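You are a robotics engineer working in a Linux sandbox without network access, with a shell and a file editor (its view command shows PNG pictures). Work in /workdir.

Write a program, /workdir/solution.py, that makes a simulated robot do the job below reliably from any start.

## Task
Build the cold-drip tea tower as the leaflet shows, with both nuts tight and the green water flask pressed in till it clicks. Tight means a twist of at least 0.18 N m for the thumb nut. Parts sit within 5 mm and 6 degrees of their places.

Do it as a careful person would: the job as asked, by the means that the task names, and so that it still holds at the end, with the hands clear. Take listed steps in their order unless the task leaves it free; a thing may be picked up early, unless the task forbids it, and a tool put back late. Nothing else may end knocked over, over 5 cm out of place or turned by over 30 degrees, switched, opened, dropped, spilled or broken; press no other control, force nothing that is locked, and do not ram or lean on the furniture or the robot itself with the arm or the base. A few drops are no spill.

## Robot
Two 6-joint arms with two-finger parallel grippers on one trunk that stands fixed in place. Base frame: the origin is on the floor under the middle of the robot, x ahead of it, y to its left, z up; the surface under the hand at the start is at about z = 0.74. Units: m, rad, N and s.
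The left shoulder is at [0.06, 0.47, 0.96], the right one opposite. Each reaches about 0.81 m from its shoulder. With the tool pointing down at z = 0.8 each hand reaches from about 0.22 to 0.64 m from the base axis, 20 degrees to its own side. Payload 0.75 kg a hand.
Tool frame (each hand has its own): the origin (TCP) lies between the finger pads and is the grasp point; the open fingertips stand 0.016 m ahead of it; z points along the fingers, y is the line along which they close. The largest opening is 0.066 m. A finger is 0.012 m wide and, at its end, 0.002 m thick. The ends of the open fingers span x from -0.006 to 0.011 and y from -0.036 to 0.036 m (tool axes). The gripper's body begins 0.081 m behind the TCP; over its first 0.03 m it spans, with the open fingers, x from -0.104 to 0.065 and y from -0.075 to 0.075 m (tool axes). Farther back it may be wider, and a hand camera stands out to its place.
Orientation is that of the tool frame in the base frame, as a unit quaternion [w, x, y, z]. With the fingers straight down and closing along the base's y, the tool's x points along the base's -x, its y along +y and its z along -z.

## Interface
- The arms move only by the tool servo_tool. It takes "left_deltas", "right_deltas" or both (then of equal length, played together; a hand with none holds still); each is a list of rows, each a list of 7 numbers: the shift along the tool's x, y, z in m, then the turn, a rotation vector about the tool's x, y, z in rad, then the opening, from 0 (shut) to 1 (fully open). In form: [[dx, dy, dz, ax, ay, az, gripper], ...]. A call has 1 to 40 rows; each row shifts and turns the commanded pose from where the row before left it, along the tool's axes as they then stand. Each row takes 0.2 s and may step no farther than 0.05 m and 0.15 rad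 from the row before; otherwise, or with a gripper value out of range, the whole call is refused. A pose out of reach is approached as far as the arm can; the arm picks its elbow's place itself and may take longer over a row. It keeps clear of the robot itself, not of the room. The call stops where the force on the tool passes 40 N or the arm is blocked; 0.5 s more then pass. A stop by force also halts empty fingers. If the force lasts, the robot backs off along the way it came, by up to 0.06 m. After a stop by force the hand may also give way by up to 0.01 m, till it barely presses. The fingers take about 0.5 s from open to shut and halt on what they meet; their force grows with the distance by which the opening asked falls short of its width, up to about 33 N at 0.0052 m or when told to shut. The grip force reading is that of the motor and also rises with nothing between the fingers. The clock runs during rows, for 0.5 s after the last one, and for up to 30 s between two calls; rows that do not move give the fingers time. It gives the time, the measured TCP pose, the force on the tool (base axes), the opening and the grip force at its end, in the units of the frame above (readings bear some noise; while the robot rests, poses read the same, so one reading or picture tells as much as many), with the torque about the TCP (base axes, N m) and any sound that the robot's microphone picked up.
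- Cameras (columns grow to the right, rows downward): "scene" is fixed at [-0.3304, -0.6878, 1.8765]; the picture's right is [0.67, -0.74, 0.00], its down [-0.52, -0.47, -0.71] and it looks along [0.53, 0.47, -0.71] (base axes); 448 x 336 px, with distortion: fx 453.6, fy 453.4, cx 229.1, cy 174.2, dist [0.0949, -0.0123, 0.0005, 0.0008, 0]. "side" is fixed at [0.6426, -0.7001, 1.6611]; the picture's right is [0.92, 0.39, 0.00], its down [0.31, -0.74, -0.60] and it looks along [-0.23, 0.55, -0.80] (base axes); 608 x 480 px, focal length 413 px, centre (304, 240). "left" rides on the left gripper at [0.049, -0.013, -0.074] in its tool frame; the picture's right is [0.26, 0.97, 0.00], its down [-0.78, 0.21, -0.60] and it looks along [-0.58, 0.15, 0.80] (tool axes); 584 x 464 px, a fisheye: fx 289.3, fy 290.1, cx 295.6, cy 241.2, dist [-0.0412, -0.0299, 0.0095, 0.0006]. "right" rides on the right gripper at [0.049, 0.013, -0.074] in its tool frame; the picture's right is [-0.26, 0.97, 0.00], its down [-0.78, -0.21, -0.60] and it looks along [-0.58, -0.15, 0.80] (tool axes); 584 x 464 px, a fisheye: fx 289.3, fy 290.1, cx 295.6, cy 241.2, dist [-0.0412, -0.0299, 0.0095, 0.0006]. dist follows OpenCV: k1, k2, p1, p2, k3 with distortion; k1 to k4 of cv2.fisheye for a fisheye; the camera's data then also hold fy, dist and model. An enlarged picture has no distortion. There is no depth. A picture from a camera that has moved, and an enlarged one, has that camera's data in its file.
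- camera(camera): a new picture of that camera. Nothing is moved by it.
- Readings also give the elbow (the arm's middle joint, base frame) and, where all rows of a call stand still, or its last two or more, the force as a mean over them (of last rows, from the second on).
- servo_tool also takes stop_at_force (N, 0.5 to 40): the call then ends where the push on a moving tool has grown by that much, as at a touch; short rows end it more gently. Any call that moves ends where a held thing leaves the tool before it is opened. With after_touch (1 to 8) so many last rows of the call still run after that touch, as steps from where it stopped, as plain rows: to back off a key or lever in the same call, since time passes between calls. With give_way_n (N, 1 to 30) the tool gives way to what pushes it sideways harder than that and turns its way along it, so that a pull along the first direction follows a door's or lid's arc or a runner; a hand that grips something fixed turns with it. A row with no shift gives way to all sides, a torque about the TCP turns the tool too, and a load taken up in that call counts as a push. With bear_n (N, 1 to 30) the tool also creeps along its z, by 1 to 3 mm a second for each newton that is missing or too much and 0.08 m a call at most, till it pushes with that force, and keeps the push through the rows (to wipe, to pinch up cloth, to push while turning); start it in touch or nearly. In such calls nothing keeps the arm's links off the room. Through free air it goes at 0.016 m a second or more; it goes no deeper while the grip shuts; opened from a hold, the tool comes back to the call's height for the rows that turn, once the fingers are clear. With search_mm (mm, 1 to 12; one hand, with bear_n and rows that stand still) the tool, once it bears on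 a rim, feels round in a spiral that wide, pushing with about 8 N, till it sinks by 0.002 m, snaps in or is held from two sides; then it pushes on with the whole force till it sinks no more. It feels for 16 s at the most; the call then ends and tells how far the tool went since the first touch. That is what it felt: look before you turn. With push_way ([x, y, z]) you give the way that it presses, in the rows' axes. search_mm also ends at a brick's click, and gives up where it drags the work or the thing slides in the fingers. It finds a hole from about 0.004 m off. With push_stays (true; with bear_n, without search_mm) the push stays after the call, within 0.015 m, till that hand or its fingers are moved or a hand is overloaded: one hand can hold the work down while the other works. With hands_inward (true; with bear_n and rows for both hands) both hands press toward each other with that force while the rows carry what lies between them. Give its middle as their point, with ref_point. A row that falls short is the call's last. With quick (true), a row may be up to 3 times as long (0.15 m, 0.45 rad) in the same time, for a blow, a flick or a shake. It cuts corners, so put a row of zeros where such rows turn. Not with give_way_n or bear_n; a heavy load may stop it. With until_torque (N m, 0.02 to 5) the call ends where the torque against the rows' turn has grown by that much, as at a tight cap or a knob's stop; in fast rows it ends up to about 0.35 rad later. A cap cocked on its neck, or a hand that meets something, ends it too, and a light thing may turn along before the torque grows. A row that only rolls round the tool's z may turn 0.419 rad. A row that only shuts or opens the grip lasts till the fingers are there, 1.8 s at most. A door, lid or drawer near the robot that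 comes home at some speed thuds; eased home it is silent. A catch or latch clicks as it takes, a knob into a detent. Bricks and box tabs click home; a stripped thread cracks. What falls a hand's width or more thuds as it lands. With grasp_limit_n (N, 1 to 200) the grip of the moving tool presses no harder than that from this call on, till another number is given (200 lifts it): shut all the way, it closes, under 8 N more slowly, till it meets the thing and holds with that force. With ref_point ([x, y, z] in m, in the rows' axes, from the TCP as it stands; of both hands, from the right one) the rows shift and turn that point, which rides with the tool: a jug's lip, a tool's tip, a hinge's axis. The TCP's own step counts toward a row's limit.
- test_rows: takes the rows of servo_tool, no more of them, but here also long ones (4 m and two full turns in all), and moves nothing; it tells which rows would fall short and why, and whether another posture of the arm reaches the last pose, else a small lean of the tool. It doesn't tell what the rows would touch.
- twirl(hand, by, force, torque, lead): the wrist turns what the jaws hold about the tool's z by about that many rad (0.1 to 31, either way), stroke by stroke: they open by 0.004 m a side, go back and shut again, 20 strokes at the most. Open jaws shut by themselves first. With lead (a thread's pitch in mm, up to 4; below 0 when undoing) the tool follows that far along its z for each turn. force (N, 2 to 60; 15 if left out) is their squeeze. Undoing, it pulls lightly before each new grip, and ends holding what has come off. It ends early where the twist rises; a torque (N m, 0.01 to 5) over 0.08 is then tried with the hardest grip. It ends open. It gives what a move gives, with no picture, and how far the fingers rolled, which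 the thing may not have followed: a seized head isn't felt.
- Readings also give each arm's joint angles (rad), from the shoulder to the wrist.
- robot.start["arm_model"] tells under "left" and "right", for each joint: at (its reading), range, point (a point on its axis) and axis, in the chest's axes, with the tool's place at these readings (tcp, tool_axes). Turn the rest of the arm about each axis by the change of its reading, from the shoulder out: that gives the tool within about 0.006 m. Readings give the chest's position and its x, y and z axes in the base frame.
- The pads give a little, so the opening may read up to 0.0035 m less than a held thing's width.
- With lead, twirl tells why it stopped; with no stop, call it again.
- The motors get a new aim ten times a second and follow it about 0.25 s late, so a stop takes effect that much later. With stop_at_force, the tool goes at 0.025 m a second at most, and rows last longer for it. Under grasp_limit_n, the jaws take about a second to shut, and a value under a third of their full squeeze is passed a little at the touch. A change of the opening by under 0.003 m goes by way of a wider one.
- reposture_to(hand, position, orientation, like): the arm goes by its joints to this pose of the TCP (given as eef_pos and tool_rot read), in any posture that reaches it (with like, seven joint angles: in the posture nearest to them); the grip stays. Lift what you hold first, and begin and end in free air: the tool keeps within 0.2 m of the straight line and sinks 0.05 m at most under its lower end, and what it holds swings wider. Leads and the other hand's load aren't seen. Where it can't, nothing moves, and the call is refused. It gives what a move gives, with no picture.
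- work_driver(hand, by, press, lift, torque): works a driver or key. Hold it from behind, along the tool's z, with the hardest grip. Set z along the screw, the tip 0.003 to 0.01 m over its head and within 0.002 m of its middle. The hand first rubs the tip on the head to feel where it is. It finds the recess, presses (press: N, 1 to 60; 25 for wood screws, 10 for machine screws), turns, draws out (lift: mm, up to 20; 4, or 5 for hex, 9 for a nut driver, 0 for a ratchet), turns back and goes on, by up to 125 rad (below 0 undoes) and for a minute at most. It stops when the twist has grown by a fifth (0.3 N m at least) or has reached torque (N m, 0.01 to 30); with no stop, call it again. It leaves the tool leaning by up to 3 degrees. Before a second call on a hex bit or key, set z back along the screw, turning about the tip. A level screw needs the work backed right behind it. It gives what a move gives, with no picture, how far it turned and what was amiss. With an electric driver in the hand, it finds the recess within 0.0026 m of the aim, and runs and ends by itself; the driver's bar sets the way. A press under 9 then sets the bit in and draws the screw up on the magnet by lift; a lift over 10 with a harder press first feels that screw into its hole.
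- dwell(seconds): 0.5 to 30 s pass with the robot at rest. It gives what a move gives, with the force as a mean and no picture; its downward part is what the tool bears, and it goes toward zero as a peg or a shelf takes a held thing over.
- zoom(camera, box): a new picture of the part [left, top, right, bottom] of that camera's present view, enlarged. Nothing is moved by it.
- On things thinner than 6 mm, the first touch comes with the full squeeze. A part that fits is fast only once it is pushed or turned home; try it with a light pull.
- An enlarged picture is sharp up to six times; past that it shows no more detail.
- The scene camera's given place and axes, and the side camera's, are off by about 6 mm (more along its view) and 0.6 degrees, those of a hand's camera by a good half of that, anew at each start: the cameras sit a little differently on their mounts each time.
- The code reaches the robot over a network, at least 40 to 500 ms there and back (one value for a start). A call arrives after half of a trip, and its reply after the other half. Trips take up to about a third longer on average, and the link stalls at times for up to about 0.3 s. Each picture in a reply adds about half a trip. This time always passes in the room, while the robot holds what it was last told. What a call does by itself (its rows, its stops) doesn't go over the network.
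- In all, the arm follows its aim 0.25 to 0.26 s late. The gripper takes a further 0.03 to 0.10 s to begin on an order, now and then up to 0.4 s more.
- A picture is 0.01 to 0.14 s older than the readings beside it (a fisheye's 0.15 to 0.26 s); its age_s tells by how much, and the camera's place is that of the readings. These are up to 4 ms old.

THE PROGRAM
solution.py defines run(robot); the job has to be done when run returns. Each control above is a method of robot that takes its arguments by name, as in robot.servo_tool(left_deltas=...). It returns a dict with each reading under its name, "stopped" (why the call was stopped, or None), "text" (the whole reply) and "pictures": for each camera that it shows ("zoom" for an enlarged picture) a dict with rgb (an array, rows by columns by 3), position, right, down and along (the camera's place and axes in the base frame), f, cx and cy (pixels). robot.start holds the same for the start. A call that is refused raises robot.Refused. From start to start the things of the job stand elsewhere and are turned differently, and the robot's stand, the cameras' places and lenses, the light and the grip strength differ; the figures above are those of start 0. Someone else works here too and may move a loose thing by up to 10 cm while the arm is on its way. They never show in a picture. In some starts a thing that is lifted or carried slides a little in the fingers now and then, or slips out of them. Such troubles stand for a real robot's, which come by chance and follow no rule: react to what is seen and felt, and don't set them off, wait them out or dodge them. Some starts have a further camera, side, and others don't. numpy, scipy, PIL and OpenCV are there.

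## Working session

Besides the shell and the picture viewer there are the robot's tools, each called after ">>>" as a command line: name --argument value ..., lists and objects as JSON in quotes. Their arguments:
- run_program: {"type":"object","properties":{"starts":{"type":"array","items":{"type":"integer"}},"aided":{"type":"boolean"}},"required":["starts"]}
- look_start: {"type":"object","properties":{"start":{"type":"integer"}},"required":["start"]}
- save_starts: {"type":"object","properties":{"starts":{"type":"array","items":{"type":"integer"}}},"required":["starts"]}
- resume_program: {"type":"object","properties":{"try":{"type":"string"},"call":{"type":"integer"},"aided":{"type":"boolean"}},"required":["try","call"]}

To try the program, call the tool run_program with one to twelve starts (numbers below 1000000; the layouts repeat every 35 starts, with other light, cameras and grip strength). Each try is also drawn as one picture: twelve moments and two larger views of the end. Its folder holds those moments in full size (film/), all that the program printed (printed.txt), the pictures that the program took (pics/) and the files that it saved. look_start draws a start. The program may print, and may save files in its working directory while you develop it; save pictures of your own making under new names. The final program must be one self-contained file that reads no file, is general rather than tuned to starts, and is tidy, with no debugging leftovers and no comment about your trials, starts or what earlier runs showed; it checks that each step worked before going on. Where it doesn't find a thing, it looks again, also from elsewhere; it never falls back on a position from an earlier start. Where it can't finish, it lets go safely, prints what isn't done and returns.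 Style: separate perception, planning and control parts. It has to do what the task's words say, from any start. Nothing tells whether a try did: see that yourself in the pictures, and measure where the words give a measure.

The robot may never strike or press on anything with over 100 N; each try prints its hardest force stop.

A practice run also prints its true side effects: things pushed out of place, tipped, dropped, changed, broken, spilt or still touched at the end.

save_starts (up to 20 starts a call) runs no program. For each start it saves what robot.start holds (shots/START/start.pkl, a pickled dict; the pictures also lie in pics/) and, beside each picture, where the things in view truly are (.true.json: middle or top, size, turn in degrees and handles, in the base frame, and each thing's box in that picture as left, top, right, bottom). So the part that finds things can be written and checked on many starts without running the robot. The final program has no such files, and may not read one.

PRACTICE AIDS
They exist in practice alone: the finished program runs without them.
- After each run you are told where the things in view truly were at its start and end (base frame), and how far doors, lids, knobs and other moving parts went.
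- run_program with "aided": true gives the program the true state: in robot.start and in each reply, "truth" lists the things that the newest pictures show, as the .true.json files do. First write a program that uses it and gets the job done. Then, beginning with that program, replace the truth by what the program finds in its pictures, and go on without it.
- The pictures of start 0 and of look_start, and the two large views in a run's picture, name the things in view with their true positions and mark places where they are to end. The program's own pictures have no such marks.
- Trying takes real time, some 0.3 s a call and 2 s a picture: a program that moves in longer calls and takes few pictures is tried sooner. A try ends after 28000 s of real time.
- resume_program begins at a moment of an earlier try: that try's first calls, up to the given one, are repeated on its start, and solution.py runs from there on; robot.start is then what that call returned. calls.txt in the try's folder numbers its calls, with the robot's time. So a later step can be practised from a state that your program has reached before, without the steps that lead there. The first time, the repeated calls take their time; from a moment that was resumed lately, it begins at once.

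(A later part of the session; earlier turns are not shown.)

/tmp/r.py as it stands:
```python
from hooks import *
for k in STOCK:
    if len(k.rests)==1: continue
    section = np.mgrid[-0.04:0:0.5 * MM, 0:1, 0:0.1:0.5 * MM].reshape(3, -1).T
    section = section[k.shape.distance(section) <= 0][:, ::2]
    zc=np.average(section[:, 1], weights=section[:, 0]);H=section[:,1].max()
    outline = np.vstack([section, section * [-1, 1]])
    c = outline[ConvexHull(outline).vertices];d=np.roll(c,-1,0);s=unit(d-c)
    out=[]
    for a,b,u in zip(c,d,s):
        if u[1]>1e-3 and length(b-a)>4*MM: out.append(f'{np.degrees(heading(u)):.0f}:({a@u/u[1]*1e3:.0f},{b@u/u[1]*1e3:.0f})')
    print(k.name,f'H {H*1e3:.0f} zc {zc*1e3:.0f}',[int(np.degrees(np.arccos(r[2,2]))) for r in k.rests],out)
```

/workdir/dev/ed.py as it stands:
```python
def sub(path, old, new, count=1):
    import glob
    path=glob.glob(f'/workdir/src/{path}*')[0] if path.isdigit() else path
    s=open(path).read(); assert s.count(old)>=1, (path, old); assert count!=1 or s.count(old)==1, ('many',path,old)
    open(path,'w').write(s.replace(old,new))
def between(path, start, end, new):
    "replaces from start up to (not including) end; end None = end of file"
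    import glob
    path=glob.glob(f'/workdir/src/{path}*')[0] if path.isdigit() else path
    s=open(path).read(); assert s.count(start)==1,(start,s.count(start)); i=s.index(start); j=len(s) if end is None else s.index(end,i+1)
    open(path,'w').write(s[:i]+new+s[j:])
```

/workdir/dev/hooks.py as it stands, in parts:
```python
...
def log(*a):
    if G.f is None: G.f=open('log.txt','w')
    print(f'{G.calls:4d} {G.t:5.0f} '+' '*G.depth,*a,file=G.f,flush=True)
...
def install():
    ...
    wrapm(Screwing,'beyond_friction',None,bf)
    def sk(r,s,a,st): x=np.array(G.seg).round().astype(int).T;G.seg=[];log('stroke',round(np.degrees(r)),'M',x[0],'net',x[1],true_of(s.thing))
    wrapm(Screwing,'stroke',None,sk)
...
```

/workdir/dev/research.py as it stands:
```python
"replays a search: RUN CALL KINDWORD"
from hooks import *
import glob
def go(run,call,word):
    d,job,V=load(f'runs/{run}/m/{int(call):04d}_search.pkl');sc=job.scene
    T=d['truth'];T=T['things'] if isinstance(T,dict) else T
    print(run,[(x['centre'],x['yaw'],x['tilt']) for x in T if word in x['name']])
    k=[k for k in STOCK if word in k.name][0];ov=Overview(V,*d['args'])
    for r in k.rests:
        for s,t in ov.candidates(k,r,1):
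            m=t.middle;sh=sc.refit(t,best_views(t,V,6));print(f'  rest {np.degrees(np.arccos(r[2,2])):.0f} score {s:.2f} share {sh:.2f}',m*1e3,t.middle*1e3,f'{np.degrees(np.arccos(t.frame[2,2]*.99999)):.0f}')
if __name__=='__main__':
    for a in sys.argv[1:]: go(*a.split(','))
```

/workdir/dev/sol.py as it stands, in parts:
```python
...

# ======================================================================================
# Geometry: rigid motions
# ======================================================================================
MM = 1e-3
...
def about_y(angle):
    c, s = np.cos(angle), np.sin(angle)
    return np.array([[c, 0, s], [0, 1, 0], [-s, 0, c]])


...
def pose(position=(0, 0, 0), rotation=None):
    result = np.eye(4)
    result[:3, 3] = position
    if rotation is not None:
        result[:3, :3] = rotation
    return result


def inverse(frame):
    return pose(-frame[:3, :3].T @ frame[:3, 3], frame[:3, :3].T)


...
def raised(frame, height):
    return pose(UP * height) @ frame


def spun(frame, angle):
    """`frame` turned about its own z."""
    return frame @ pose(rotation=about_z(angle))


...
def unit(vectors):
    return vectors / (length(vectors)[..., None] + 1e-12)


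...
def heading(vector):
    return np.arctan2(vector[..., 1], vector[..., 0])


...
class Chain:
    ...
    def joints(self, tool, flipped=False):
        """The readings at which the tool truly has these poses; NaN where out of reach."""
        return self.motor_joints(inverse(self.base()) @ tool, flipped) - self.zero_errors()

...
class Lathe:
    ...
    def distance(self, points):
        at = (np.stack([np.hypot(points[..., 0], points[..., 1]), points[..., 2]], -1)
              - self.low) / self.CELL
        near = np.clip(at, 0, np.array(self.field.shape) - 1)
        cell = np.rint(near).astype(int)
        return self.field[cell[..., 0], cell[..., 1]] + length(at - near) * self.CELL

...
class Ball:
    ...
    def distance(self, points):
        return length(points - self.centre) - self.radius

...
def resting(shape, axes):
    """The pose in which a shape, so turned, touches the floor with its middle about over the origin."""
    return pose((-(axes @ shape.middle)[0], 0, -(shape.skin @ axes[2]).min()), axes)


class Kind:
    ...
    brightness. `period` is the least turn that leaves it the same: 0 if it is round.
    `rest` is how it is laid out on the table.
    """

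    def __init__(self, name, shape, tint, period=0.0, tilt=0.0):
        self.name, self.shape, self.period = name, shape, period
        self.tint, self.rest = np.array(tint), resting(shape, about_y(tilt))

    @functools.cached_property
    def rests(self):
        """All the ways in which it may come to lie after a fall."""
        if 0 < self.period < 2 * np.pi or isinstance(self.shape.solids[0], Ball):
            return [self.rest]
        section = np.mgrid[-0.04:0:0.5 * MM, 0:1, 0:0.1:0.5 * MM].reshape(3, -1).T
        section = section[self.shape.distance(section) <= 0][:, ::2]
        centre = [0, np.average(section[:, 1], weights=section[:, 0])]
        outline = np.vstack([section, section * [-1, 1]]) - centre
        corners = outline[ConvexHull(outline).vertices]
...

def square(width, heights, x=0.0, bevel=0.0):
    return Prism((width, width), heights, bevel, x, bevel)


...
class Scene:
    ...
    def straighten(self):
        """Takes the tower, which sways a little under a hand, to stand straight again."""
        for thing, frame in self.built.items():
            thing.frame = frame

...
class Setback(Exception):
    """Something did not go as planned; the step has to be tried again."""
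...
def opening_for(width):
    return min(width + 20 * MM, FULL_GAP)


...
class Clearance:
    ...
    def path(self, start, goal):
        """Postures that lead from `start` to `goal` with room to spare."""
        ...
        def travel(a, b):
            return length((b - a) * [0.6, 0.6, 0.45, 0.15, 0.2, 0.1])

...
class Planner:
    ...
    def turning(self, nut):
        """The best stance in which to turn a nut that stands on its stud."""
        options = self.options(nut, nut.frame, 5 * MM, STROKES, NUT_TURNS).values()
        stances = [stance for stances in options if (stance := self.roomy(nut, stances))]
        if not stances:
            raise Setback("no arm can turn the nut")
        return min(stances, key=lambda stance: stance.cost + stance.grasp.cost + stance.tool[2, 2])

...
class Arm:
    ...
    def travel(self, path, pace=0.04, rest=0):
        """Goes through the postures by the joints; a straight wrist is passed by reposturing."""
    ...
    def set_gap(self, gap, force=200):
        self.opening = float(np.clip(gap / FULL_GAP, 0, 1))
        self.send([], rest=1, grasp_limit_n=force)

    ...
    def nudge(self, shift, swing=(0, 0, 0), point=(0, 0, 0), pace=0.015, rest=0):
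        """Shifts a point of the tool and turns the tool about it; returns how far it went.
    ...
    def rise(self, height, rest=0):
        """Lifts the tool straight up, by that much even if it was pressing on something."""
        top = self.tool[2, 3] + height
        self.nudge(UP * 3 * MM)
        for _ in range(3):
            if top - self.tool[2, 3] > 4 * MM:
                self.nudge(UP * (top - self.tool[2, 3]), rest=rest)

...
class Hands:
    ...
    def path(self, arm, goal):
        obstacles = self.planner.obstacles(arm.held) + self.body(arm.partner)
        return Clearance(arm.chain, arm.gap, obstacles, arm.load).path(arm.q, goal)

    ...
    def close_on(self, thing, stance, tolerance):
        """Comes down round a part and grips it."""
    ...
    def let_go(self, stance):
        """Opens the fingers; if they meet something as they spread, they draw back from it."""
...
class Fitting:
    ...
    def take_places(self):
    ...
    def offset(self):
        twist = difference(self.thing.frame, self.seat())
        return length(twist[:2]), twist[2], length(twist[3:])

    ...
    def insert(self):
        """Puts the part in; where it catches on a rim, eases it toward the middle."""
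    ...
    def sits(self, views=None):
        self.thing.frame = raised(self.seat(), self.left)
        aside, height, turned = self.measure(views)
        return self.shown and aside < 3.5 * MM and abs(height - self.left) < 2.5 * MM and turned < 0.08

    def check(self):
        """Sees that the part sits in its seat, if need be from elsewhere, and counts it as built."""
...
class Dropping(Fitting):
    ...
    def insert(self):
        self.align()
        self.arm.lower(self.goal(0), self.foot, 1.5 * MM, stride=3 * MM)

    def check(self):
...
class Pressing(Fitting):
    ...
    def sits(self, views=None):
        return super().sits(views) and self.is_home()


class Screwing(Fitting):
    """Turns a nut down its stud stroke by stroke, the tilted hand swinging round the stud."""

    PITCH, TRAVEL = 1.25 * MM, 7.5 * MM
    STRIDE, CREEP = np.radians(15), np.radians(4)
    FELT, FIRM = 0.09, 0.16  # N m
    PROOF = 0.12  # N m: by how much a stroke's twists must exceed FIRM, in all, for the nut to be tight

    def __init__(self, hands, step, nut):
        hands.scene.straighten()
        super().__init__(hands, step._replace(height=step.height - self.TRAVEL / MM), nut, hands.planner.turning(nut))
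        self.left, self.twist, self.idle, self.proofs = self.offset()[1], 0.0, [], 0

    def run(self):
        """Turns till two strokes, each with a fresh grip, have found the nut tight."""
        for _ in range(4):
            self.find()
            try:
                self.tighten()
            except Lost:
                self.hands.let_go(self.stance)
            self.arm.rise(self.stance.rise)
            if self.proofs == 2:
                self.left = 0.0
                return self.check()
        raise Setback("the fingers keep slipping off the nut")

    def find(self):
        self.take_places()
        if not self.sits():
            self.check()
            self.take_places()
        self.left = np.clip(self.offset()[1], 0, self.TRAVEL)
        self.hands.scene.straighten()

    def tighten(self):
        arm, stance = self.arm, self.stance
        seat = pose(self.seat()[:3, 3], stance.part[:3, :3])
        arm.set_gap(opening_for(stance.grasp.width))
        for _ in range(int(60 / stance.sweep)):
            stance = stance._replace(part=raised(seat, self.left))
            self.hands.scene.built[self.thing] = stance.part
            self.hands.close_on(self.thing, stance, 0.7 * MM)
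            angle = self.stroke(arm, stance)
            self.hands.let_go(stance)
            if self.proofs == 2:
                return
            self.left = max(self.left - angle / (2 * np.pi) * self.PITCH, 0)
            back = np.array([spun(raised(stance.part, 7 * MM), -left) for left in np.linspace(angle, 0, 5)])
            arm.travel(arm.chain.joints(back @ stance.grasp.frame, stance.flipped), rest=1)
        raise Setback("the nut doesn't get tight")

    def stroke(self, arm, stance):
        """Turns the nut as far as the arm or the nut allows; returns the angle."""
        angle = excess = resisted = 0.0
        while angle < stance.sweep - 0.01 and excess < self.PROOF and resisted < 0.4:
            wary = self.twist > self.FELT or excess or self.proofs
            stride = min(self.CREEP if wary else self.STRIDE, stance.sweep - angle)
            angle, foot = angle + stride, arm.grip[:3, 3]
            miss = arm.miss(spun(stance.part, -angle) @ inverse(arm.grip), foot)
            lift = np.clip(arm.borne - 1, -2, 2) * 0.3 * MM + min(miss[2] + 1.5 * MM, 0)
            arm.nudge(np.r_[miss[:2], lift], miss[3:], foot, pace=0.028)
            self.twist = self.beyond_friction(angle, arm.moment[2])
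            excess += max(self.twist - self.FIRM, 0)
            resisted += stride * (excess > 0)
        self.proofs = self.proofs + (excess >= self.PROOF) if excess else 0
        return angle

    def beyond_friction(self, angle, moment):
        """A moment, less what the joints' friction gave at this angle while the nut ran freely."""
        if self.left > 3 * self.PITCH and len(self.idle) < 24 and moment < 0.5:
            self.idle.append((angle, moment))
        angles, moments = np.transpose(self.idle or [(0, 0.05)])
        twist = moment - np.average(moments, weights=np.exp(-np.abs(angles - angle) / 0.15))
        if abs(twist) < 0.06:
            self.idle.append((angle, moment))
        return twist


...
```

```bash
cd /workdir; cat > /tmp/e.py <<'E'
import sys;sys.path.insert(0,'dev')
from ed import *
between('20','    @functools.cached_property\n    def rests','def square(','''    def _tilts(self, margin):
        """The tilts at which it lies with its weight at least that angle within what bears it."""
        if 0 < self.period < 2 * np.pi or isinstance(self.shape.solids[0], Ball):
            return [np.arccos(self.rest[2, 2])]
        section = np.mgrid[-0.04:0:0.5 * MM, 0:1, 0:0.1:0.5 * MM].reshape(3, -1).T
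        section = section[self.shape.distance(section) <= 0][:, ::2]
        centre = [0, np.average(section[:, 1], weights=section[:, 0])]
        outline = np.vstack([section, section * [-1, 1]]) - centre
        corners = outline[ConvexHull(outline).vertices]
        sides = unit(np.roll(corners, -1, 0) - corners)
        room = np.minimum(-(unit(corners) * sides).sum(1), (unit(np.roll(corners, -1, 0)) * sides).sum(1))
        return [tilt for tilt in np.sort(heading(sides[room > margin])) if tilt > -0.01]

    @functools.cached_property
    def rests(self):
        """All the ways in which it may come to lie after a fall."""
        return [resting(self.shape, about_y(tilt)) for tilt in self._tilts(0)]

    @functools.cached_property
    def leans(self):
        """The tilts at which it may be let go, the best first; a flat part tips onto its foot by itself."""
        tilts = [tilt for tilt in self._tilts(0.12) if np.cos(tilt) > -0.1]
        return tilts if len(tilts) > 1 else np.radians(range(0, 81, 5))


''')
between('70','class Screwing(Fitting):','''# ======================================================================================
# Job: the whole''','''class Screwing(Fitting):
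    """Turns a nut down its stud stroke by stroke, the tilted hand swinging round the stud.

    The fingers can give their full twist only on two of the nut's ten flats. Where they slip
    over its corners, the stroke ends, and the next one begins a third of a flat farther round.
    """

    PITCH, TRAVEL = 1.25 * MM, 7.5 * MM
    STRIDE, CREEP, FLAT = np.radians([15, 4, 36])
    FELT, FIRM = 0.1, 0.19  # N m
    PROOF = 0.11  # N m: by how much a stroke's twists must exceed FIRM, in all, for the nut to be tight

    def __init__(self, hands, step, nut):
        hands.scene.straighten()
        super().__init__(hands, step._replace(height=step.height - self.TRAVEL / MM), nut, hands.planner.turning(nut))
        self.left, self.idle = self.offset()[1], []
        self.ran_freely, self.excesses = np.inf, []

    def run(self):
        for _ in range(4):
            self.find()
            try:
                self.tighten()
            except Lost:
                self.hands.let_go(self.stance)
            self.arm.rise(self.stance.rise)
            if self.is_tight():
                self.left = 0.0
                return self.check()
        raise Setback("the fingers keep slipping off the nut")

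    def is_tight(self):
        """Two strokes, each with a fresh grip, have proved it; or a weak grip has done all it can."""
        excesses = np.array(self.excesses)
        return (excesses >= self.PROOF).sum() >= 2 or (excesses > 0).sum() >= 7

    def find(self):
        self.take_places()
        if not self.sits():
            self.check()
            self.take_places()
        self.left = np.clip(self.offset()[1], 0, self.TRAVEL)
        self.hands.scene.straighten()

    def tighten(self):
        arm, stance, start = self.arm, self.stance, 0.0
        seat = pose(self.seat()[:3, 3], stance.part[:3, :3])
        arm.set_gap(opening_for(stance.grasp.width))
        for _ in range(int(60 / stance.sweep) + 12):
            nut = self.hands.scene.built[self.thing] = raised(seat, self.left)
            self.hands.close_on(self.thing, stance._replace(part=spun(nut, -start)), 0.7 * MM)
            end, slipped = self.stroke(nut, start)
            self.hands.let_go(stance)
            if self.is_tight():
                return
            if len(self.excesses) > 15:
                break
            self.left = max(self.left - (end - start) / (2 * np.pi) * self.PITCH, 0)
            start = (start + slipped * self.FLAT / 3) % (self.FLAT - 0.01) * bool(self.excesses)
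            back = np.array([spun(raised(nut, 7 * MM), -angle) for angle in np.linspace(end, start, 5)])
            arm.travel(arm.chain.joints(back @ stance.grasp.frame, stance.flipped), rest=1)
        raise Setback("the nut doesn't get tight")

    def stroke(self, nut, angle):
        """Turns on as far as the arm or the nut allows; tells to what angle, and if the fingers slipped."""
        arm, sweep = self.arm, self.stance.sweep
        excess = peak = resisted = 0.0
        slipped = False
        while angle < sweep - 0.01 and excess < self.PROOF and not slipped:
            stride = min(self.stride(), sweep - angle)
            angle, foot = angle + stride, arm.grip[:3, 3]
            miss = arm.miss(spun(nut, -angle) @ inverse(arm.grip), foot)
            lift = np.clip(arm.borne - 1, -2, 2) * 0.3 * MM + min(miss[2] + 1.5 * MM, 0)
            arm.nudge(np.r_[miss[:2], lift], miss[3:], foot, pace=0.028)
            twist = self.beyond_friction(angle, arm.moment[2])
            self.ran_freely = (self.ran_freely + stride) if twist < self.FELT else 0
            excess, peak = excess + max(twist - self.FIRM, 0), max(peak, twist)
            resisted += stride * (twist > self.FELT)
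            slipped = peak > 1.3 * self.FELT and twist < peak - 0.06 or resisted > 0.5
        if self.ran_freely > self.FLAT:
            self.excesses.clear()
        else:
            self.excesses.append(excess)
        return angle, excess < self.PROOF and slipped

    def stride(self):
        if self.ran_freely < self.FLAT:
            return self.CREEP
        return self.STRIDE if self.left > 0.4 * self.PITCH else self.STRIDE / 2

    def beyond_friction(self, angle, moment):
        """A moment, less what the joints' friction gave at this angle while the nut ran freely."""
        if self.left > 3 * self.PITCH and len(self.idle) < 24 and moment < 0.5:
            self.idle.append((angle, moment))
        angles, moments = np.transpose(self.idle or [(0, 0.07)])
        twist = moment - np.average(moments, weights=np.exp(-np.abs(angles - angle) / 0.15))
        if abs(twist) < 0.06:
            self.idle.append((angle, moment))
        return twist


''')
sub('dev/hooks.py',"log('stroke',round(np.degrees(r)),'M'","log('stroke',round(np.degrees(st)),round(np.degrees(r[0])),'slip'*bool(r[1]),f'gap {s.arm.held_gap*1e3:.1f} left {s.left*1e3:.1f}','M'")
E
python3 /tmp/e.py; ./p /tmp/r.py; ./q dev/research.py 031_start147,1913,flask 031_start140,1429,flask 031_start147,1927,flask 031_start140,1443,flask 031_start140,1360,flask; cat dev/fallen.py
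```

```text
glass carafe H 85 zc 34 [0, 90, 180] ['90:(2,52)', '99:(47,81)']
china funnel H 20 zc 9 [0, 90, 180] ['49:(17,32)', '90:(8,20)']
leaf chamber H 75 zc 32 [0, 55, 90, 180] ['55:(12,33)', '90:(14,75)']
sieve H 58 zc 32 [0, 83, 134, 180] ['84:(4,51)', '90:(48,57)']
drip spreader H 17 zc 8 [0, 90, 180] ['34:(24,45)', '90:(7,17)']
thumb nut H 24 zc 11 [0, 90, 130, 180] ['90:(0,16)', '130:(6,17)']
brass dripper H 40 zc 23 [0, 55, 90, 180] ['56:(7,33)', '90:(18,40)']
green water flask H 88 zc 43 [0, 64, 90, 180] ['64:(7,44)', '90:(30,88)']
walnut lid H 27 zc 8 [0, 90, 146, 180] ['49:(20,34)', '147:(-33,14)']
tiny dish H 12 zc 4 [0, 180] ['52:(15,31)']
031_start147 [([0.503, -0.595, 0.773], -168.0, 64)]
  rest 0 score 0.14 share 0.28 [ 497.  -595.5  784. ] [ 498.4 -595.7  784. ] 0
  rest 64 score 0.43 share 0.68 [ 497.  -594.   773.1] [ 496.6 -594.8  773.6] 64
  rest 90 score 0.25 share 0.34 [ 494.  -592.5  770. ] [ 494.5 -592.8  771.7] 90
  rest 180 score 0.14 share 0.23 [ 497. -588.  784.] [ 497.6 -587.3  782.7] 177
031_start140 [([0.474, -0.507, 0.773], 86.0, 64)]
  rest 0 score 0.18 share 0.31 [ 476.  -508.5  784. ] [ 476.6 -507.8  784. ] 0
  rest 64 score 0.49 share 0.71 [ 471.5 -508.5  773.1] [ 471.6 -508.8  772.2] 63
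  rest 90 score 0.34 share 0.45 [ 473. -510.  770.] [ 471.9 -508.8  769.7] 100
  rest 180 score 0.17 share 0.31 [ 473. -507.  784.] [ 471.5 -507.6  785.1] 177
031_start147 [([0.503, -0.595, 0.773], -168.0, 64)]
  rest 0 score 0.07 share 0.14 [ 501.  -596.7  784. ] [ 500.7 -596.8  784. ] 0
  rest 64 score 0.35 share 0.80 [ 496.5 -593.7  773.1] [ 496.7 -594.   773.1] 64
  rest 90 score 0.18 share 0.20 [ 478.5 -587.7  770. ] [ 478.  -588.5  769.6] 92
  rest 180 score 0.07 share 0.19 [ 493.5 -587.7  784. ] [ 494.4 -588.5  783.1] 179
031_start140 [([0.474, -0.507, 0.773], 86.0, 64)]
  rest 0 score 0.05 share 0.14 [ 472.4 -502.4  784. ] [ 472.6 -503.3  784. ] 0
  rest 64 score 0.34 share 0.77 [ 472.4 -508.4  773.1] [ 471.8 -508.4  773. ] 64
  rest 90 score 0.18 share 0.28 [ 473.9 -509.9  770. ] [ 472.4 -508.6  771.6] 93
  rest 180 score 0.07 share 0.22 [ 485.9 -521.9  784. ] [ 486.9 -522.7  783.6] 180
031_start140 [([0.474, -0.507, 0.773], 86.0, 64)]
  rest 0 score 0.08 share 0.19 [ 468.  -508.6  784. ] [ 469.2 -508.2  784. ] 0
  rest 64 score 0.34 share 0.81 [ 472.5 -508.6  773.1] [ 471.6 -509.   773.4] 64
  rest 90 score 0.19 share 0.30 [ 474.  -513.1  770. ] [ 473.5 -512.3  772.2] 92
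  rest 180 score 0.09 share 0.25 [ 486.  -525.1  784. ] [ 485.9 -524.9  781.6] 179
"plans the rescue of fallen parts"
from offline import *
import multiprocessing as mp
def tilt(f): return np.degrees(np.arccos(np.clip(f[2,2],-1,1)))
def settle(th):
    k=th.kind
    if k.period and k is not DRIPPER: return
    sec=np.mgrid[-0.04:0:0.5*MM,0:1,0:0.1:0.5*MM].reshape(3,-1).T;sec=sec[k.shape.distance(sec)<=0]
    c=np.array([0,0,np.average(sec[:,2],weights=sec[:,0])])
    h=lambda t:carry(resting(k.shape,about_y(np.radians(t))),c)[2]
    t0=t=tilt(th.frame);R=np.array([tilt(r) for r in k.rests])
    if abs(R-t).min()<3: return
    t=R[R<t].max() if h(t+1)>h(t-1) else R[R>t].min()
    ax=unit(np.cross(UP,th.frame[:3,2]));m=th.middle
    th.frame=nudged(th.frame,np.r_[0,0,0,ax*np.radians(t-t0)]);th.frame=pose(m-th.middle)@th.frame
    if k is DRIPPER and 60<t<120:
        th.frame=min((spun(th.frame,a) for a in np.arange(0,6.28,.03)),key=lambda f:abs(f[2,1]-.5))
    th.frame=raised(th.frame,.74-carry(th.frame,th.solid.skin)[:,2].min())
def case(a):
    i,n,r=a;sc,C=scene_of(i);P=Planner(sc,C);rnd=np.random.default_rng(i*1000+n*10+r);t0=time.time()
    for st in STEPS[:n]:
        if not sc.loose(st.kind): sc.things+=[Thing(st.kind,pose([.4,-.6,.74]))]
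        th=sc.loose(st.kind)[0];th.frame=P.seat(st);sc.built[th]=th.frame
    st=STEPS[n]
    if not sc.loose(st.kind): return a,'-',0
    th=sc.loose(st.kind)[0];p=th.middle[:2]
    while 1:
        th.frame=pose([*(p+rnd.normal(0,.04,2)),.74],about_z(rnd.uniform(0,6.28)))@st.kind.rests[r]
        if st.kind is DRIPPER and abs(th.frame[2,2])<.5: th.frame=spun(th.frame,rnd.uniform(-3.14,3.14))
        if carry(th.frame,th.solid.skin)[:,2].min()>.739 and sc.on_mat(th) and all(gap_between(th,o)>.002 for o in P.obstacles(th)): break
    s='';at=(th.middle[:2]*100).astype(int)
    for k in range(8):
        try: m=P.next_move(st)
        except Setback as e: s+=f'FAIL{at}';break
        s+=m.how[0].upper() if m.thing is not th else m.how[0]+(f'{tilt(m.put.part):.0f}' if tilt(m.put.part)>3 else '');m.thing.frame=m.put.part
        if m.how=='fit': break
        settle(m.thing)
    else: s+='LOOP'
    return a,s,time.time()-t0
if __name__=='__main__':
    L=range(int(sys.argv[1]));N=list(map(int,sys.argv[2:])) or (2,3,5,6,8,11,12,13,14)
    with mp.Pool(2) as p:
      for n in N:
        for r in range(1,len(STEPS[n].kind.rests)):
            R=p.map(case,[(i,n,r) for i in L])
            print(STEPS[n].kind.name,f'{tilt(STEPS[n].kind.rests[r]):.0f}',f'{max(x[2] for x in R):.0f}s',*[x[1] for x in R],flush=True)
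```

```bash
cd /workdir; sed -i 's/self._tilts(0)\]/self._tilts(0.02)]/' src/20_parts.py; ./p /tmp/r.py | cut -c1-70; time ./q dev/fallen.py 6 13 5 3
```

```text
glass carafe H 85 zc 34 [0, 90, 180] ['90:(2,52)', '99:(47,81)']
china funnel H 20 zc 9 [0, 90, 180] ['49:(17,32)', '90:(8,20)']
leaf chamber H 75 zc 32 [0, 55, 90, 180] ['55:(12,33)', '90:(14,75)']
sieve H 58 zc 32 [0, 83, 180] ['84:(4,51)', '90:(48,57)']
drip spreader H 17 zc 8 [0, 90, 180] ['34:(24,45)', '90:(7,17)']
thumb nut H 24 zc 11 [0, 90, 130, 180] ['90:(0,16)', '130:(6,17)']
brass dripper H 40 zc 23 [0, 55, 90, 180] ['56:(7,33)', '90:(18,40)']
green water flask H 88 zc 43 [0, 64, 90, 180] ['64:(7,44)', '90:(30,88
walnut lid H 27 zc 8 [0, 146, 180] ['49:(20,34)', '147:(-33,14)']
tiny dish H 12 zc 4 [0, 180] ['52:(15,31)']
green water flask 64 0s f f f f f f
green water flask 90 0s f f f f f f
green water flask 180 2s s90f s90f s90f s90f s90f s90f
leaf chamber 55 2s f f f f sf f
leaf chamber 90 2s f f f f sf f
leaf chamber 180 4s s90f s90f s90f s90f s90sf s90f
china funnel 90 23s f f s15sf sf f f
china funnel 180 8s s70f s70f s70sf s70sf s70sf s70f
real	1m1.270s
user	1m33.799s
sys	0m0.192s
```

```bash
cd /workdir; sed -n '1,/    def righting/p' src/50_plan.py; cat dev/topple.py
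```

```text
# ======================================================================================
# Planning: the leaflet's steps and the ways to hold each part
# ======================================================================================

class Setback(Exception):
    """Something did not go as planned; the step has to be tried again."""


class Stuck(Exception):
    """The job can't be finished."""


class NoWay(Setback):
    """An arm can't go the way it was to go; it still stands in free air."""


class Lost(Setback):
    """A part has slipped from the fingers or isn't where it was; it has to be looked for."""

    def __init__(self, thing, how):
        super().__init__(f"the {thing.kind.name} {how}")
        self.thing = thing


class Step(NamedTuple):
    """A part goes onto a `support`: its foot comes `height` mm above the support's foot
    and `aside` mm along the plinth from the middle, after `depth` mm of sliding in
    and, before that, `lead_in` mm of passing over something loosely."""

    kind: Kind
    support: Kind
    height: float
    depth: float
    aside: float = 0
    lead_in: float = 0


STEPS = (
    Step(POST, PLINTH, 6, 24, POST_OFFSET),
    Step(POST, PLINTH, 6, 24, -POST_OFFSET),
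    Step(CARAFE, PLINTH, 25, 5),
    Step(FUNNEL, CARAFE, 77, 8),
    Step(SQUARE_SHELF, POST, 134, 118, lead_in=25),
    Step(CHAMBER, SQUARE_SHELF, -2.5, 14.5),
    Step(SIEVE, CHAMBER, 27, 48),
    Step(TEA_BALL, SIEVE, 56, 3),
    Step(SPREADER, SIEVE, 51.5, 6.5),
    Step(ROUND_SHELF, POST, 252, 25),
    Step(NUT, POST, 271.5, 5.5, POST_OFFSET),
    Step(NUT, POST, 271.5, 5.5, -POST_OFFSET),
    Step(DRIPPER, ROUND_SHELF, -6, 18),
    Step(FLASK, DRIPPER, 27.5, 12.5),
    Step(LID, FLASK, 81, 7))


class Grasp(NamedTuple):
    """The tool's pose in a part's frame, the width held, and how much it is disliked."""

    frame: np.ndarray
    width: float
    cost: float


def grasps(width, spots, tilts, azimuths=(0,), pad=9):
    """Grasps with the point `pad` mm ahead of the TCP at each (x, z, cost) of a part."""
    return [Grasp(pose(np.array([x, 0, z]) * MM, aimed(np.radians(azimuth), np.radians(tilt)))
                  @ pose(np.array([-3, 0, -pad]) * MM), width * MM, cost)
            for x, z, cost in spots for tilt in tilts for azimuth in azimuths]


ANY_TILT = range(-90, 91, 10)
STEEP_TILT = range(-50, 51, 10)
FAR_TILT = (-53, -50, 44, 47, 50, 53)  # for a grasp by the very fingertips, at the end of the arm's reach
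GRASPS = {
    POST: grasps(22, [(0, 112, 0), (0, 85, 0.3), (0, 60, 0.8)], range(-130, 131, 10)),
    CARAFE: grasps(50, [(0, 77, 0)], ANY_TILT),
    FUNNEL: grasps(54, [(0, 14, 0)], ANY_TILT) + grasps(54, [(0, 15, 3)], FAR_TILT, pad=15),
    SQUARE_SHELF: grasps(56, [(-x, 10, 0) for x in (60, 68, 76)], (30, 40, 45, 50, 55), pad=11)
    + grasps(56, [(-x, 10, 1.5 + x / 60) for x in (0, 40)], STEEP_TILT, pad=11),
    CHAMBER: grasps(54, [(0, 58, 0), (0, 69, 3)], ANY_TILT),
    SIEVE: grasps(54, [(0, 56, 0)], ANY_TILT, pad=11),
    TEA_BALL: grasps(27, [(0, 14, 0)], STEEP_TILT, pad=11) + grasps(27, [(0, 15, 3)], FAR_TILT, pad=14),
    SPREADER: grasps(52, [(0, 15, 0)], ANY_TILT, pad=11) + grasps(52, [(0, 13, 3)], FAR_TILT, pad=15),
    ROUND_SHELF: grasps(56, [(-x, 10, x / 60) for x in (0, 20, 40, 60, 76)], STEEP_TILT, pad=11),
    NUT: grasps(27.5, [(0, 11, 0)], ANY_TILT, pad=11) + grasps(27.5, [(0, 11, 3), (0, 14, 4)], FAR_TILT, pad=16),
    DRIPPER: grasps(44, [(0, 31, 0)], ANY_TILT, [a + b for a in (90, 270) for b in range(-45, 46, 15)])
    + grasps(44, [(0, 36, 3)], (50,), [a + b for a in (90, 270) for b in range(-60, 61, 15)], pad=15),
    FLASK: grasps(60, [(0, 68, 0), (0, 80, 3)], ANY_TILT),
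    LID: grasps(16, [(0, 23, 0)], (*STEEP_TILT, 55, 60, 65), pad=11) + grasps(16, [(0, 22, 3)], FAR_TILT, pad=15)}
NUT_TURNS = [grasp for tilt in range(30, 70, 3) for beyond, cost in ((6, 0), (3, 0.5), (0, 1.5), (-3, 3))
             for grasp in grasps(27.5, [(beyond, 11, cost)], [tilt], pad=11)]  # a tight nut rolls out of a shallow grip
WAISTS = {CARAFE: (61, 35), FUNNEL: (54, 11), CHAMBER: (54, 42), SIEVE: (44, 28), SPREADER: (52, 9),
          NUT: (27.5, 8), DRIPPER: (44, 28), FLASK: (60, 55), LID: (60, 10)}  # width and height, mm
HOOKS = grasps(0, [(0, 0, 0)], (-45, -35, 35, 45), range(0, 360, 15), pad=16)

STROKES = ((np.pi * 5 / 6, 0.0), (np.pi * 2 / 3, 0.2), (np.pi / 2, 0.6), (np.pi / 3, 1.6))  # sweep, cost
NO_STROKE = ((0.0, 0.0),)
EASY, DEAD_END = 2.0, 20.0  # costs
HANDOVER = np.array([0.4, 0.0])  # both arms reach here


def opening_for(width):
    return min(width + 20 * MM, FULL_GAP)


@functools.cache
def grasps_all_round(kind):
    """Grasps of a part's waist from every side, for when it has fallen over."""
    width, height = WAISTS[kind]
    fingers = np.vstack([carry(frame, FINGER.skin(3 * MM)) for frame in finger_frames((width + 14) * MM)])
    choices = grasps(width, [(0, height, 0)], range(-180, 180, 5), range(0, 360, 15 if kind.period else 360), pad=12)
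    return [grasp for grasp in choices if kind.shape.distance(carry(grasp.frame, fingers)).min() > 4 * MM]


def lookalikes(kind, frame, place):
    """The poses in which a part looks the same as in `frame`; a round one first faces a place."""
    first = 0 if kind.period or frame[2, 2] ** 2 < 0.9 else heading(within(frame, place))
    return np.array([spun(frame, first + angle) for angle in np.arange(0, 2 * np.pi - 0.01, kind.period or np.pi / 12)])


# ======================================================================================
# Planning: room for the arms
# ======================================================================================

def strain(q):
    """How awkward postures are for fine work; infinite where they are unfit for it."""
    room = np.concatenate([np.minimum(q - JOINT_LOW, JOINT_HIGH - q) - JOINT_MARGIN,
                           (q[..., 2:3] - 0.45) / 2, (np.abs(q[..., 4:5]) - 0.22) / 2], -1)
    cost = np.exp(-room / 0.12).sum(-1) + 0.06 * (q[..., [3, 5]] ** 2).sum(-1) + 0.3 * (q[..., 4] < 0)
    return np.where((room > 0).all(-1), cost, np.inf)


@functools.cache
def skin_of(solid, step):
    return solid.skin(step)


class Clearance:
    """Tells how much room one arm, and what it holds, has to spare among obstacles."""

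    PLENTY = 30 * MM

    def __init__(self, chain, gap, obstacles, load=None, floor=TABLE_Z):
        self.chain, self.obstacles, self.floor = chain, list(obstacles), floor
        self.middles = np.array([obstacle.middle for obstacle in self.obstacles])
        self.reaches = np.array([obstacle.solid.reach for obstacle in self.obstacles])
        skins = [carry(piece.frame, skin_of(piece.solid, (7 if k < 4 else 12) * MM))
                 for k, piece in enumerate(hand_pieces(chain.side, gap))]
        self.hand = np.vstack([*skins, skin_of(THROAT, 12 * MM)])
        self.margins = np.interp(self.hand[:, 2], [-0.16, -0.08, 0], np.array([10, 4, 0.5]) * MM)
        if load is not None:
            self.hand = np.vstack([self.hand, carry(load.frame, load.solid.skin)])
            self.margins = np.r_[self.margins, np.zeros(len(load.solid.skin))]
        self.limb = skin_of(ARM_PIECE, 24 * MM)
        self.margins = np.r_[self.margins, np.full(len(self.limb), 12 * MM)]

    def at(self, q):
        points = np.vstack([carry(self.chain.tool(q), self.hand),
                            carry(self.chain.limbs(q)[0], self.limb)])
        room = min(self.PLENTY, (points[:, 2] - self.floor - self.margins).min())
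        near = cdist(self.middles, points) < self.reaches[:, None] + self.PLENTY
        for k in np.flatnonzero(near.any(1)):
            room = min(room, (self.obstacles[k].distance(points[near[k]]) - self.margins[near[k]]).min())
        return room

    def path(self, start, goal):
        """Postures that lead from `start` to `goal` with room to spare."""
        ends = np.array([start, goal])
        allowed = np.array([self.at(start), self.at(goal)]) - 2 * MM

        def travel(a, b):
            return length((b - a) * [0.6, 0.6, 0.45, 0.15, 0.2, 0.1])

        def free(a, b, room):
            count = int(travel(a, b) / 0.02) + 2
            shares = np.linspace(0, 1, count)[np.argsort((np.arange(count) * 0.618 + 0.5) % 1)]
            return all(self.at(q) >= min(room, *(allowed + 0.15 * travel(ends, q)))
                       for q in a + shares[:, None] * (b - a))

        for room, count in ((20 * MM, 60), (12 * MM, 250)):
            stops = self._detours(start, goal, count)
            stops = np.vstack([ends] + [q for q in stops if self.at(q) >= room])
            cost, checked = travel(stops[:, None], stops) + 3 * self._skimming(stops) + 0.03, set()
            for _ in range(6 * count):
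                total, previous = dijkstra(cost, indices=1, return_predecessors=True)
                if np.isinf(total[0]):
                    break
                route = [0]
                while route[-1] != 1:
                    route.append(previous[route[-1]])
                for a, b in itertools.pairwise(route):
                    if (a, b) not in checked and not free(stops[a], stops[b], room):
                        cost[a, b] = cost[b, a] = 0
                        break
                    checked.add((a, b))
                else:
                    return stops[route[1:]]
        raise NoWay(f"the {self.chain.side} arm has no free path")

    def _skimming(self, stops):
        """For each pair of postures, how far the hand goes low among the loose parts, which may have been moved.

        Bending the wrist the other way counts as a long way.
        """
        tools = [self.chain.tool(q) for q in stops]
        low = np.interp([carry(tool, self.hand)[:, 2].min() - TABLE_Z for tool in tools], [0.09, 0.12], [1, 0])
        places = np.array([carry(tool, np.outer([0, -HAND_LENGTH], UP))[:, :2].ravel() for tool in tools])
        return (cdist(places, places) + 0.2 * (np.outer(stops[:, 4], stops[:, 4]) < 0)) * (low[:, None] + low) / 2

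    def _detours(self, start, goal, count):
        """Postures above and behind both ends, and scattered between them."""
        random, stops = np.random.default_rng(count), []
        for q in (start, goal):
            tool = self.chain.tool(q)
            stops += [self.chain.joints(raised(tool, up) @ pose((0, 0, -back)), q[4] < 0)
                      for up in (0, 0.04, 0.1, 0.2) for back in (0, 0.05, 0.12) if up or back]
        between = start + np.clip(random.uniform(-0.2, 1.2, (count, 1)), 0, 1) * (goal - start)
        stops = np.vstack([stops, between + random.normal([0, -0.3, 0.1, 0, 0, 0], 0.3, (count, 6))])
        return stops[((stops > JOINT_LOW + 0.08) & (stops < JOINT_HIGH - 0.08)).all(1)
                     & (stops[:, 2] > 0.5) & (np.abs(stops[:, 4]) > 0.25) & (stops[:, 1] > -0.9)]


# ======================================================================================
# Planning: taking, setting down and watching
# ======================================================================================

class Stance(NamedTuple):
    """How an arm holds a part where it stands.

    It comes and goes by `rise` straight above, and can turn the part clockwise by `sweep`.
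    """

    cost: float
    side: str
    grasp: Grasp
    part: np.ndarray
    flipped: bool
    rise: float
    sweep: float

    @property
    def tool(self):
        return self.part @ self.grasp.frame


class Move(NamedTuple):
    """A part is fitted, set down elsewhere or towed, from one stance to the other."""

    cost: float
    how: str
    thing: Thing
    take: Stance
    put: Stance


def cheapest(choices):
    return min(filter(None, choices), key=lambda choice: choice.cost, default=None)


def towed(frame, hook, way, count):
    """The poses of a flat part as its point `hook` is drawn along the table, `way` at a time."""
    frames = [frame]
    for _ in range(count):
        lever = frame[:3, :3] @ hook
        axes = about_z(np.cross(lever, way)[2] / (0.08 ** 2 + lever @ lever)) @ frame[:3, :3]
        frames.append(frame := pose(carry(frame, hook) + way - axes @ hook, axes))
    return frames


def passes(part, rise, sweep, spacing):
    """Poses that a part passes as it is raised, and as it is turned."""
    return np.array([raised(part, height) for height in np.linspace(0, rise, 2 + int(rise / spacing))]
                    + [spun(part, -angle) for angle in np.arange(sweep, 0, -10 * spacing)])


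class Planner:
    def __init__(self, scene, chains):
        self.scene, self.chains = scene, chains
        self.failures = collections.Counter()

    def obstacles(self, *left_out):
        return self.scene.furniture + [thing for thing in self.scene.things if thing not in left_out]

    def shun(self, stance):
        """Makes a way of holding a part that has failed less welcome."""
        self.failures[stance.side, id(stance.grasp)] += 1

    def supposing(self, gone=(), steps=()):
        """A planner for the scene without some things, and with some more steps done."""
        other = copy.copy(self)
        other.scene = scene = copy.copy(self.scene)
        scene.things, scene.built = [thing for thing in scene.things if thing not in gone], dict(scene.built)
        for step in steps:
            scene.things.append(Thing(step.kind, other.seat(step)))
            scene.built[scene.things[-1]] = scene.things[-1].frame
        return other

    def seat(self, step):
        """The pose in which a step's part belongs, on the parts as they now stand."""
        plinth = self.scene.all_of(PLINTH)[0].frame
        yaw = wrap(heading(plinth[:3, 0]) + np.pi / 2, np.pi) - np.pi / 2
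        place = carry(pose(plinth[:3, 3], about_z(yaw)), np.array([step.aside, 0, step.height]) * MM)
        spots = np.array([carry(thing.frame, UP * step.height * MM) for thing in self.scene.built
                          if thing.kind is step.support])
        if step.support is POST and not step.aside:
            place, yaw = spots.mean(0), yaw + wrap(heading(spots[1] - spots[0]) - yaw, np.pi)
        elif step.support is not PLINTH:
            place = spots[length((spots - place)[:, :2]).argmin()]
        return pose(place, about_z(yaw))

    def stances(self, side, grasp, parts, rise, sweeps=NO_STROKE):
        """The stances within an arm's reach for a part in any of these poses, the easiest first."""
        tools = parts @ grasp.frame
        parts, found = parts[(np.abs(tools[:, 2, 1]) < 0.55) & (tools[:, 2, 2] < 0.4)], []
        dislike = 12 * (parts @ grasp.frame)[:, 2, 1] ** 2 + self.failures[side, id(grasp)]
        for (sweep, extra), flipped in itertools.product(sweeps, (False, True)) if len(parts) else ():
            postures = self.chains[side].joints(passes(parts, rise, sweep, 0.04) @ grasp.frame, flipped)
            found += [Stance(cost + extra, side, grasp, part, flipped, rise, sweep)
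                      for cost, part in zip(strain(postures).max(0) + dislike, parts) if cost < np.inf]
        return sorted(found, key=lambda stance: stance.cost)

    def roomy(self, thing, stances):
        """The best of these stances, now with the cost of its crampedness; None if none fits."""
        best = None
        if stances:
            chain = self.chains[stances[0].side]
            clearance = Clearance(chain, opening_for(stances[0].grasp.width), self.obstacles(thing))
        for stance in stances:
            if best and stance.cost > best.cost - 0.3:
                break
            room = np.inf
            for part in passes(stance.part, stance.rise, stance.sweep, 0.03):
                if room > 0:
                    room = min(room, clearance.at(chain.joints(part @ stance.grasp.frame, stance.flipped)))
            cost = stance.cost + np.exp(-room / (4 * MM))
            if room > 0 and (not best or cost < best.cost):
                best = stance._replace(cost=cost)
        return best

    @staticmethod
    def rise_over(thing, grasp, frame, depth):
        """How far the hand must rise to have its fingertips above a part, or the part out."""
        top = carry(frame, thing.solid.skin)[:, 2].max()
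        sunk = max(top - carry(frame @ grasp.frame, PAD)[2], 0)
        if not depth:
            return sunk + 40 * MM
        return max(depth, sunk * (thing.kind is not POST)) + 25 * MM

    def options(self, thing, frame, depth=0.0, sweeps=NO_STROKE, choices=()):
        """For each arm and grasp, the stances in reach for a part that is `depth` deep in at `frame`."""
        parts = {side: lookalikes(thing.kind, frame, chain.shoulder) for side, chain in self.chains.items()}
        return {(side, k): self.stances(side, grasp, parts[side], self.rise_over(thing, grasp, frame, depth), sweeps)
                for side in parts for k, grasp in enumerate(choices or GRASPS[thing.kind])}

    def effort(self, thing):
        """The cost of taking a part where it is, or EASY if it is less than that."""
        least = np.inf
        for stances in self.options(thing, thing.frame).values():
            if least > EASY and (stance := self.roomy(thing, stances)):
                least = min(least, stance.cost)
        return max(least, EASY)

    def turning(self, nut):
        """The best stance in which to turn a nut that stands on its stud."""
        options = self.options(nut, nut.frame, 5 * MM, STROKES, NUT_TURNS).values()
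        stances = [stance for stances in options if (stance := self.roomy(nut, stances))]
        if not stances:
            raise Setback("no arm can turn the nut")
        return min(stances, key=lambda stance: stance.cost + stance.grasp.cost + stance.tool[2, 2])

    def carry_between(self, thing, sources, targets, known):
        """The cheapest pair of stances with one grasp, and its cost."""
        def checked(stances):
            if id(stances) not in known:
                known[id(stances)] = stances, self.roomy(thing, stances)
            return known[id(stances)][1]

        def least(key):
            return sources[key][0].cost + targets[key][0].cost + sources[key][0].grasp.cost

        best, tries = (np.inf, None, None), 0
        for key in sorted((key for key in sources if sources[key] and targets[key]), key=least):
            if least(key) > best[0] or tries > 8:
                break
            if (put := checked(targets[key])) and (take := checked(sources[key])):
                tries += 1
                if take.cost + put.cost + take.grasp.cost < best[0]:
                    best = take.cost + put.cost + take.grasp.cost, take, put
        return best

    def next_move(self, step):
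        """A move that brings one of the step's parts on its way, or takes another out of its way."""
        move, things = self.bring(step), self.scene.loose(step.kind)
        if move and move.cost < DEAD_END:
            return move
        others = [other for other in self.scene.loose(*GRASPS) if other is not things[0]]
        others.sort(key=lambda other: length(other.middle[:2] - HANDOVER) if move else gap_between(things[0], other))
        for count, other in enumerate(others[:5], 1):
            freed = self.supposing(gone=others[:count]).bring(step)
            if freed and freed.cost < (DEAD_END if move else np.inf) and (clearing := self.aside(other)):
                return clearing
        if not move:
            raise Setback(f"no arm can bring the {step.kind.name}")
        return move

    def bring(self, step):
        things = self.scene.loose(step.kind)
        resort = self.righting if step.kind in WAISTS and things[0].frame[2, 2] < 0.9 else self.tow
        return cheapest(self.transfer(thing, step) for thing in things) or resort(things[0])

    def hemmed_in(self):
        """The loose parts that the growing tower will make hard to reach."""
        loose, steps = self.scene.loose(*GRASPS), STEPS[len(self.scene.built) - 1:]
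        now = self.supposing(loose)
        for index, step in enumerate(steps):
            later = self.supposing(loose, steps[:index])
            for thing in self.scene.loose(step.kind):
                if later.effort(thing) > now.effort(thing) + 0.3:
                    yield thing

    def transfer(self, thing, step):
        """The move that fits a part; None if there is none.

        Where no arm can both take and fit it with ease, it is first set down elsewhere.
        """
        seat, depth, known = self.seat(step), (step.depth + step.lead_in) * MM, {}
        at_seat = length((thing.frame - seat)[:2, 3]) < 15 * MM
        sources = self.options(thing, thing.frame, depth * at_seat)
        targets = self.options(thing, seat, depth)
        cost, take, put = self.carry_between(thing, sources, targets, known)
        best, found = Move(cost - 3.0, "fit", thing, take, put), 0
        for spot in self.free_spots(thing) if cost > 5.0 and self.effort(thing) < np.inf else ():
            between = self.options(thing, spot)
            onward = min(self.carry_between(thing, between, targets, known)[0], DEAD_END + 100 * abs(spot[1, 3]))
            if onward < best.cost:
                cost, take, put = self.carry_between(thing, sources, between, known)
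                found += onward + cost < DEAD_END
                best = cheapest([best, Move(onward + cost / 2, "set down", thing, take, put)])
            if found >= 12:
                break
        return best if best.take else None

    def crowding(self, thing, spot):
        """How close a part would be to the others, and to where it is now, if it were set down at a spot."""
        gaps = [gap_between(Thing(thing.kind, spot), other) - 0.08 * (other in self.scene.built)
                for other in self.obstacles()]
        return np.exp(-np.array(gaps) / 0.04).sum() + 0.5 * (abs(spot[1, 3]) < 0.2)

    def roomy_spots(self, thing):
        return sorted(self.free_spots(thing, 0.5), key=lambda spot: self.crowding(thing, spot))

    def aside(self, thing):
        """A move that sets a part down in a roomy place, in easy reach; None if there is none."""
        sources, known = self.options(thing, thing.frame), {}
        pairs = (self.carry_between(thing, sources, self.options(thing, spot), known)
                 for spot in self.roomy_spots(thing))
        moves = (Move(3 * self.crowding(thing, put.part) + cost, "set down", thing, take, put)
                 for cost, take, put in pairs if take)
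        return cheapest(itertools.islice(moves, 12))

    def righting(self, thing):
"practice: lays a part down or turns it over on purpose, then lets the program deal with it"
from hooks import *
def tilt(f): return np.degrees(np.arccos(np.clip(f[2,2],-1,1)))
def upset(job,kind,leans,high):
    real,rest=Kind.leans,S.resting;kind.rests
    th=job.scene.loose(kind)[0];Kind.leans=np.radians(leans);S.resting=lambda *a:raised(rest(*a),high*MM)
    try: m=job.planner.righting(th)
    finally: Kind.leans=real;S.resting=rest
    if not m: log('NO UPSET');return
    job.move=m;job.hands.take(th,m.take);a=job.hands.hover(m.put);a.lower(m.put.tool,PAD,stride=20*MM);job.hands.let_go(m.put)
    log('UPSET',short(th));raise Lost(th,'was upset on purpose')
UPS={FUNNEL:([135,130],35),SPREADER:([135,130],35),LID:([110,105],2),DRIPPER:([145,140,135],35),CHAMBER:([90],2),SIEVE:([84],2),CARAFE:([90],2),FLASK:([90],2),NUT:([90],2)}
def body(job):
    for i in range(99):
        try: os.mkdir(f'/tmp/slot{i}');break
        except FileExistsError: pass
    K=list(UPS);todo={K[i%3],K[4+i%5],*[DRIPPER]*(i%2)};old=job.do;n=[0]
    def do(step):
        if step.kind in todo and len(job.scene.loose(step.kind))==1: todo.remove(step.kind);upset(job,step.kind,*UPS[step.kind])
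        for th in job.scene.loose(step.kind):
            if th.kind in UPS and step is n[0]: log('STATE',short(th),th.middle*1e3,round(tilt(th.frame)),true_of(th))
        old(step)
    def do2(step):
        try: do(step)
        finally: n[0]=step
    job.do=do2;job.run()
```

```bash
cd /workdir; for r in runs/02[3-9]_* runs/03*; do grep -m1 -E "no longer where|not turned as" $r/printed.txt; done | sort | uniq -c; echo; cat runs/02[7-9]_*/printed.txt | grep -v built | sort | uniq -c | sort -rn | head -40; ls -d runs/02[3-9]_* runs/03* | wc -l
```

```text
      1 Setback: the brass dripper is no longer where it was
      3 Setback: the china funnel is no longer where it was
      2 Setback: the drip spreader is no longer where it was
      2 Setback: the glass carafe is no longer where it was
      2 Setback: the green water flask is no longer where it was
      2 Setback: the sieve is no longer where it was
      2 Setback: the square-holed shelf is no longer where it was
      1 Setback: the tea ball is no longer where it was
      5 Setback: the thumb nut is no longer where it was
      1 Trying again: the walnut lid is no longer where it was

     14 Setback: the fingers slipped off the nut
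      7 Setback: no arm can bring the leaf chamber
      7 Setback: no arm can bring the brass dripper
      4 Setback: the square-holed shelf isn't where it was left
      3 Setback: the left arm has no free path
      3 Setback: the leaf chamber slipped out of the fingers
      3 Setback: the brass dripper slipped out of the fingers
      3 Giving up: too many setbacks
      2 Setback: the thumb nut slipped out of the fingers
      2 Setback: the thumb nut doesn't sit right
      2 Setback: the square-holed shelf is no longer where it was
      2 Setback: the right arm can't change its posture: it found no way there; nothing moved
      2 Setback: the post isn't where it was left
      2 Setback: the glass carafe is no longer where it was
      2 Setback: the china funnel is no longer where it was
      1 Setback: the walnut lid slipped out of the fingers
      1 Setback: the thumb nut is no longer where it was
      1 Setback: the tea ball is no longer where it was
      1 Setback: the square-holed shelf slipped out of the fingers
      1 Setback: the sieve is no longer where it was
      1 Setback: the round-holed shelf isn't where it was left
      1 Setback: the post doesn't go in
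      1 Setback: the left arm can't change its posture: it found no way there; nothing moved
      1 Setback: the leaf chamber doesn't go in
      1 Setback: the green water flask slipped out of the fingers
      1 Setback: the green water flask is no longer where it was
      1 Setback: the glass carafe slipped out of the fingers
      1 Setback: the fingers missed the thumb nut
      1 Setback: the fingers don't get round the sieve
      1 Setback: the china funnel slipped out of the fingers
      1 Setback: the brass dripper is not turned as it was
      1 Setback: the brass dripper is no longer where it was
      1 Setback: stopped in row 2 (left hand): the arm was blocked; the commanded pose is now the measured one
      1 Not done: thumb nut, brass dripper, green water flask, walnut lid
      1 Not done: leaf chamber, sieve, tea ball, drip spreader, round-holed shelf, thumb nut, thumb nut, brass dripper, green water flask, walnut lid
      1 Not done: brass dripper, green water flask, walnut lid
68
```

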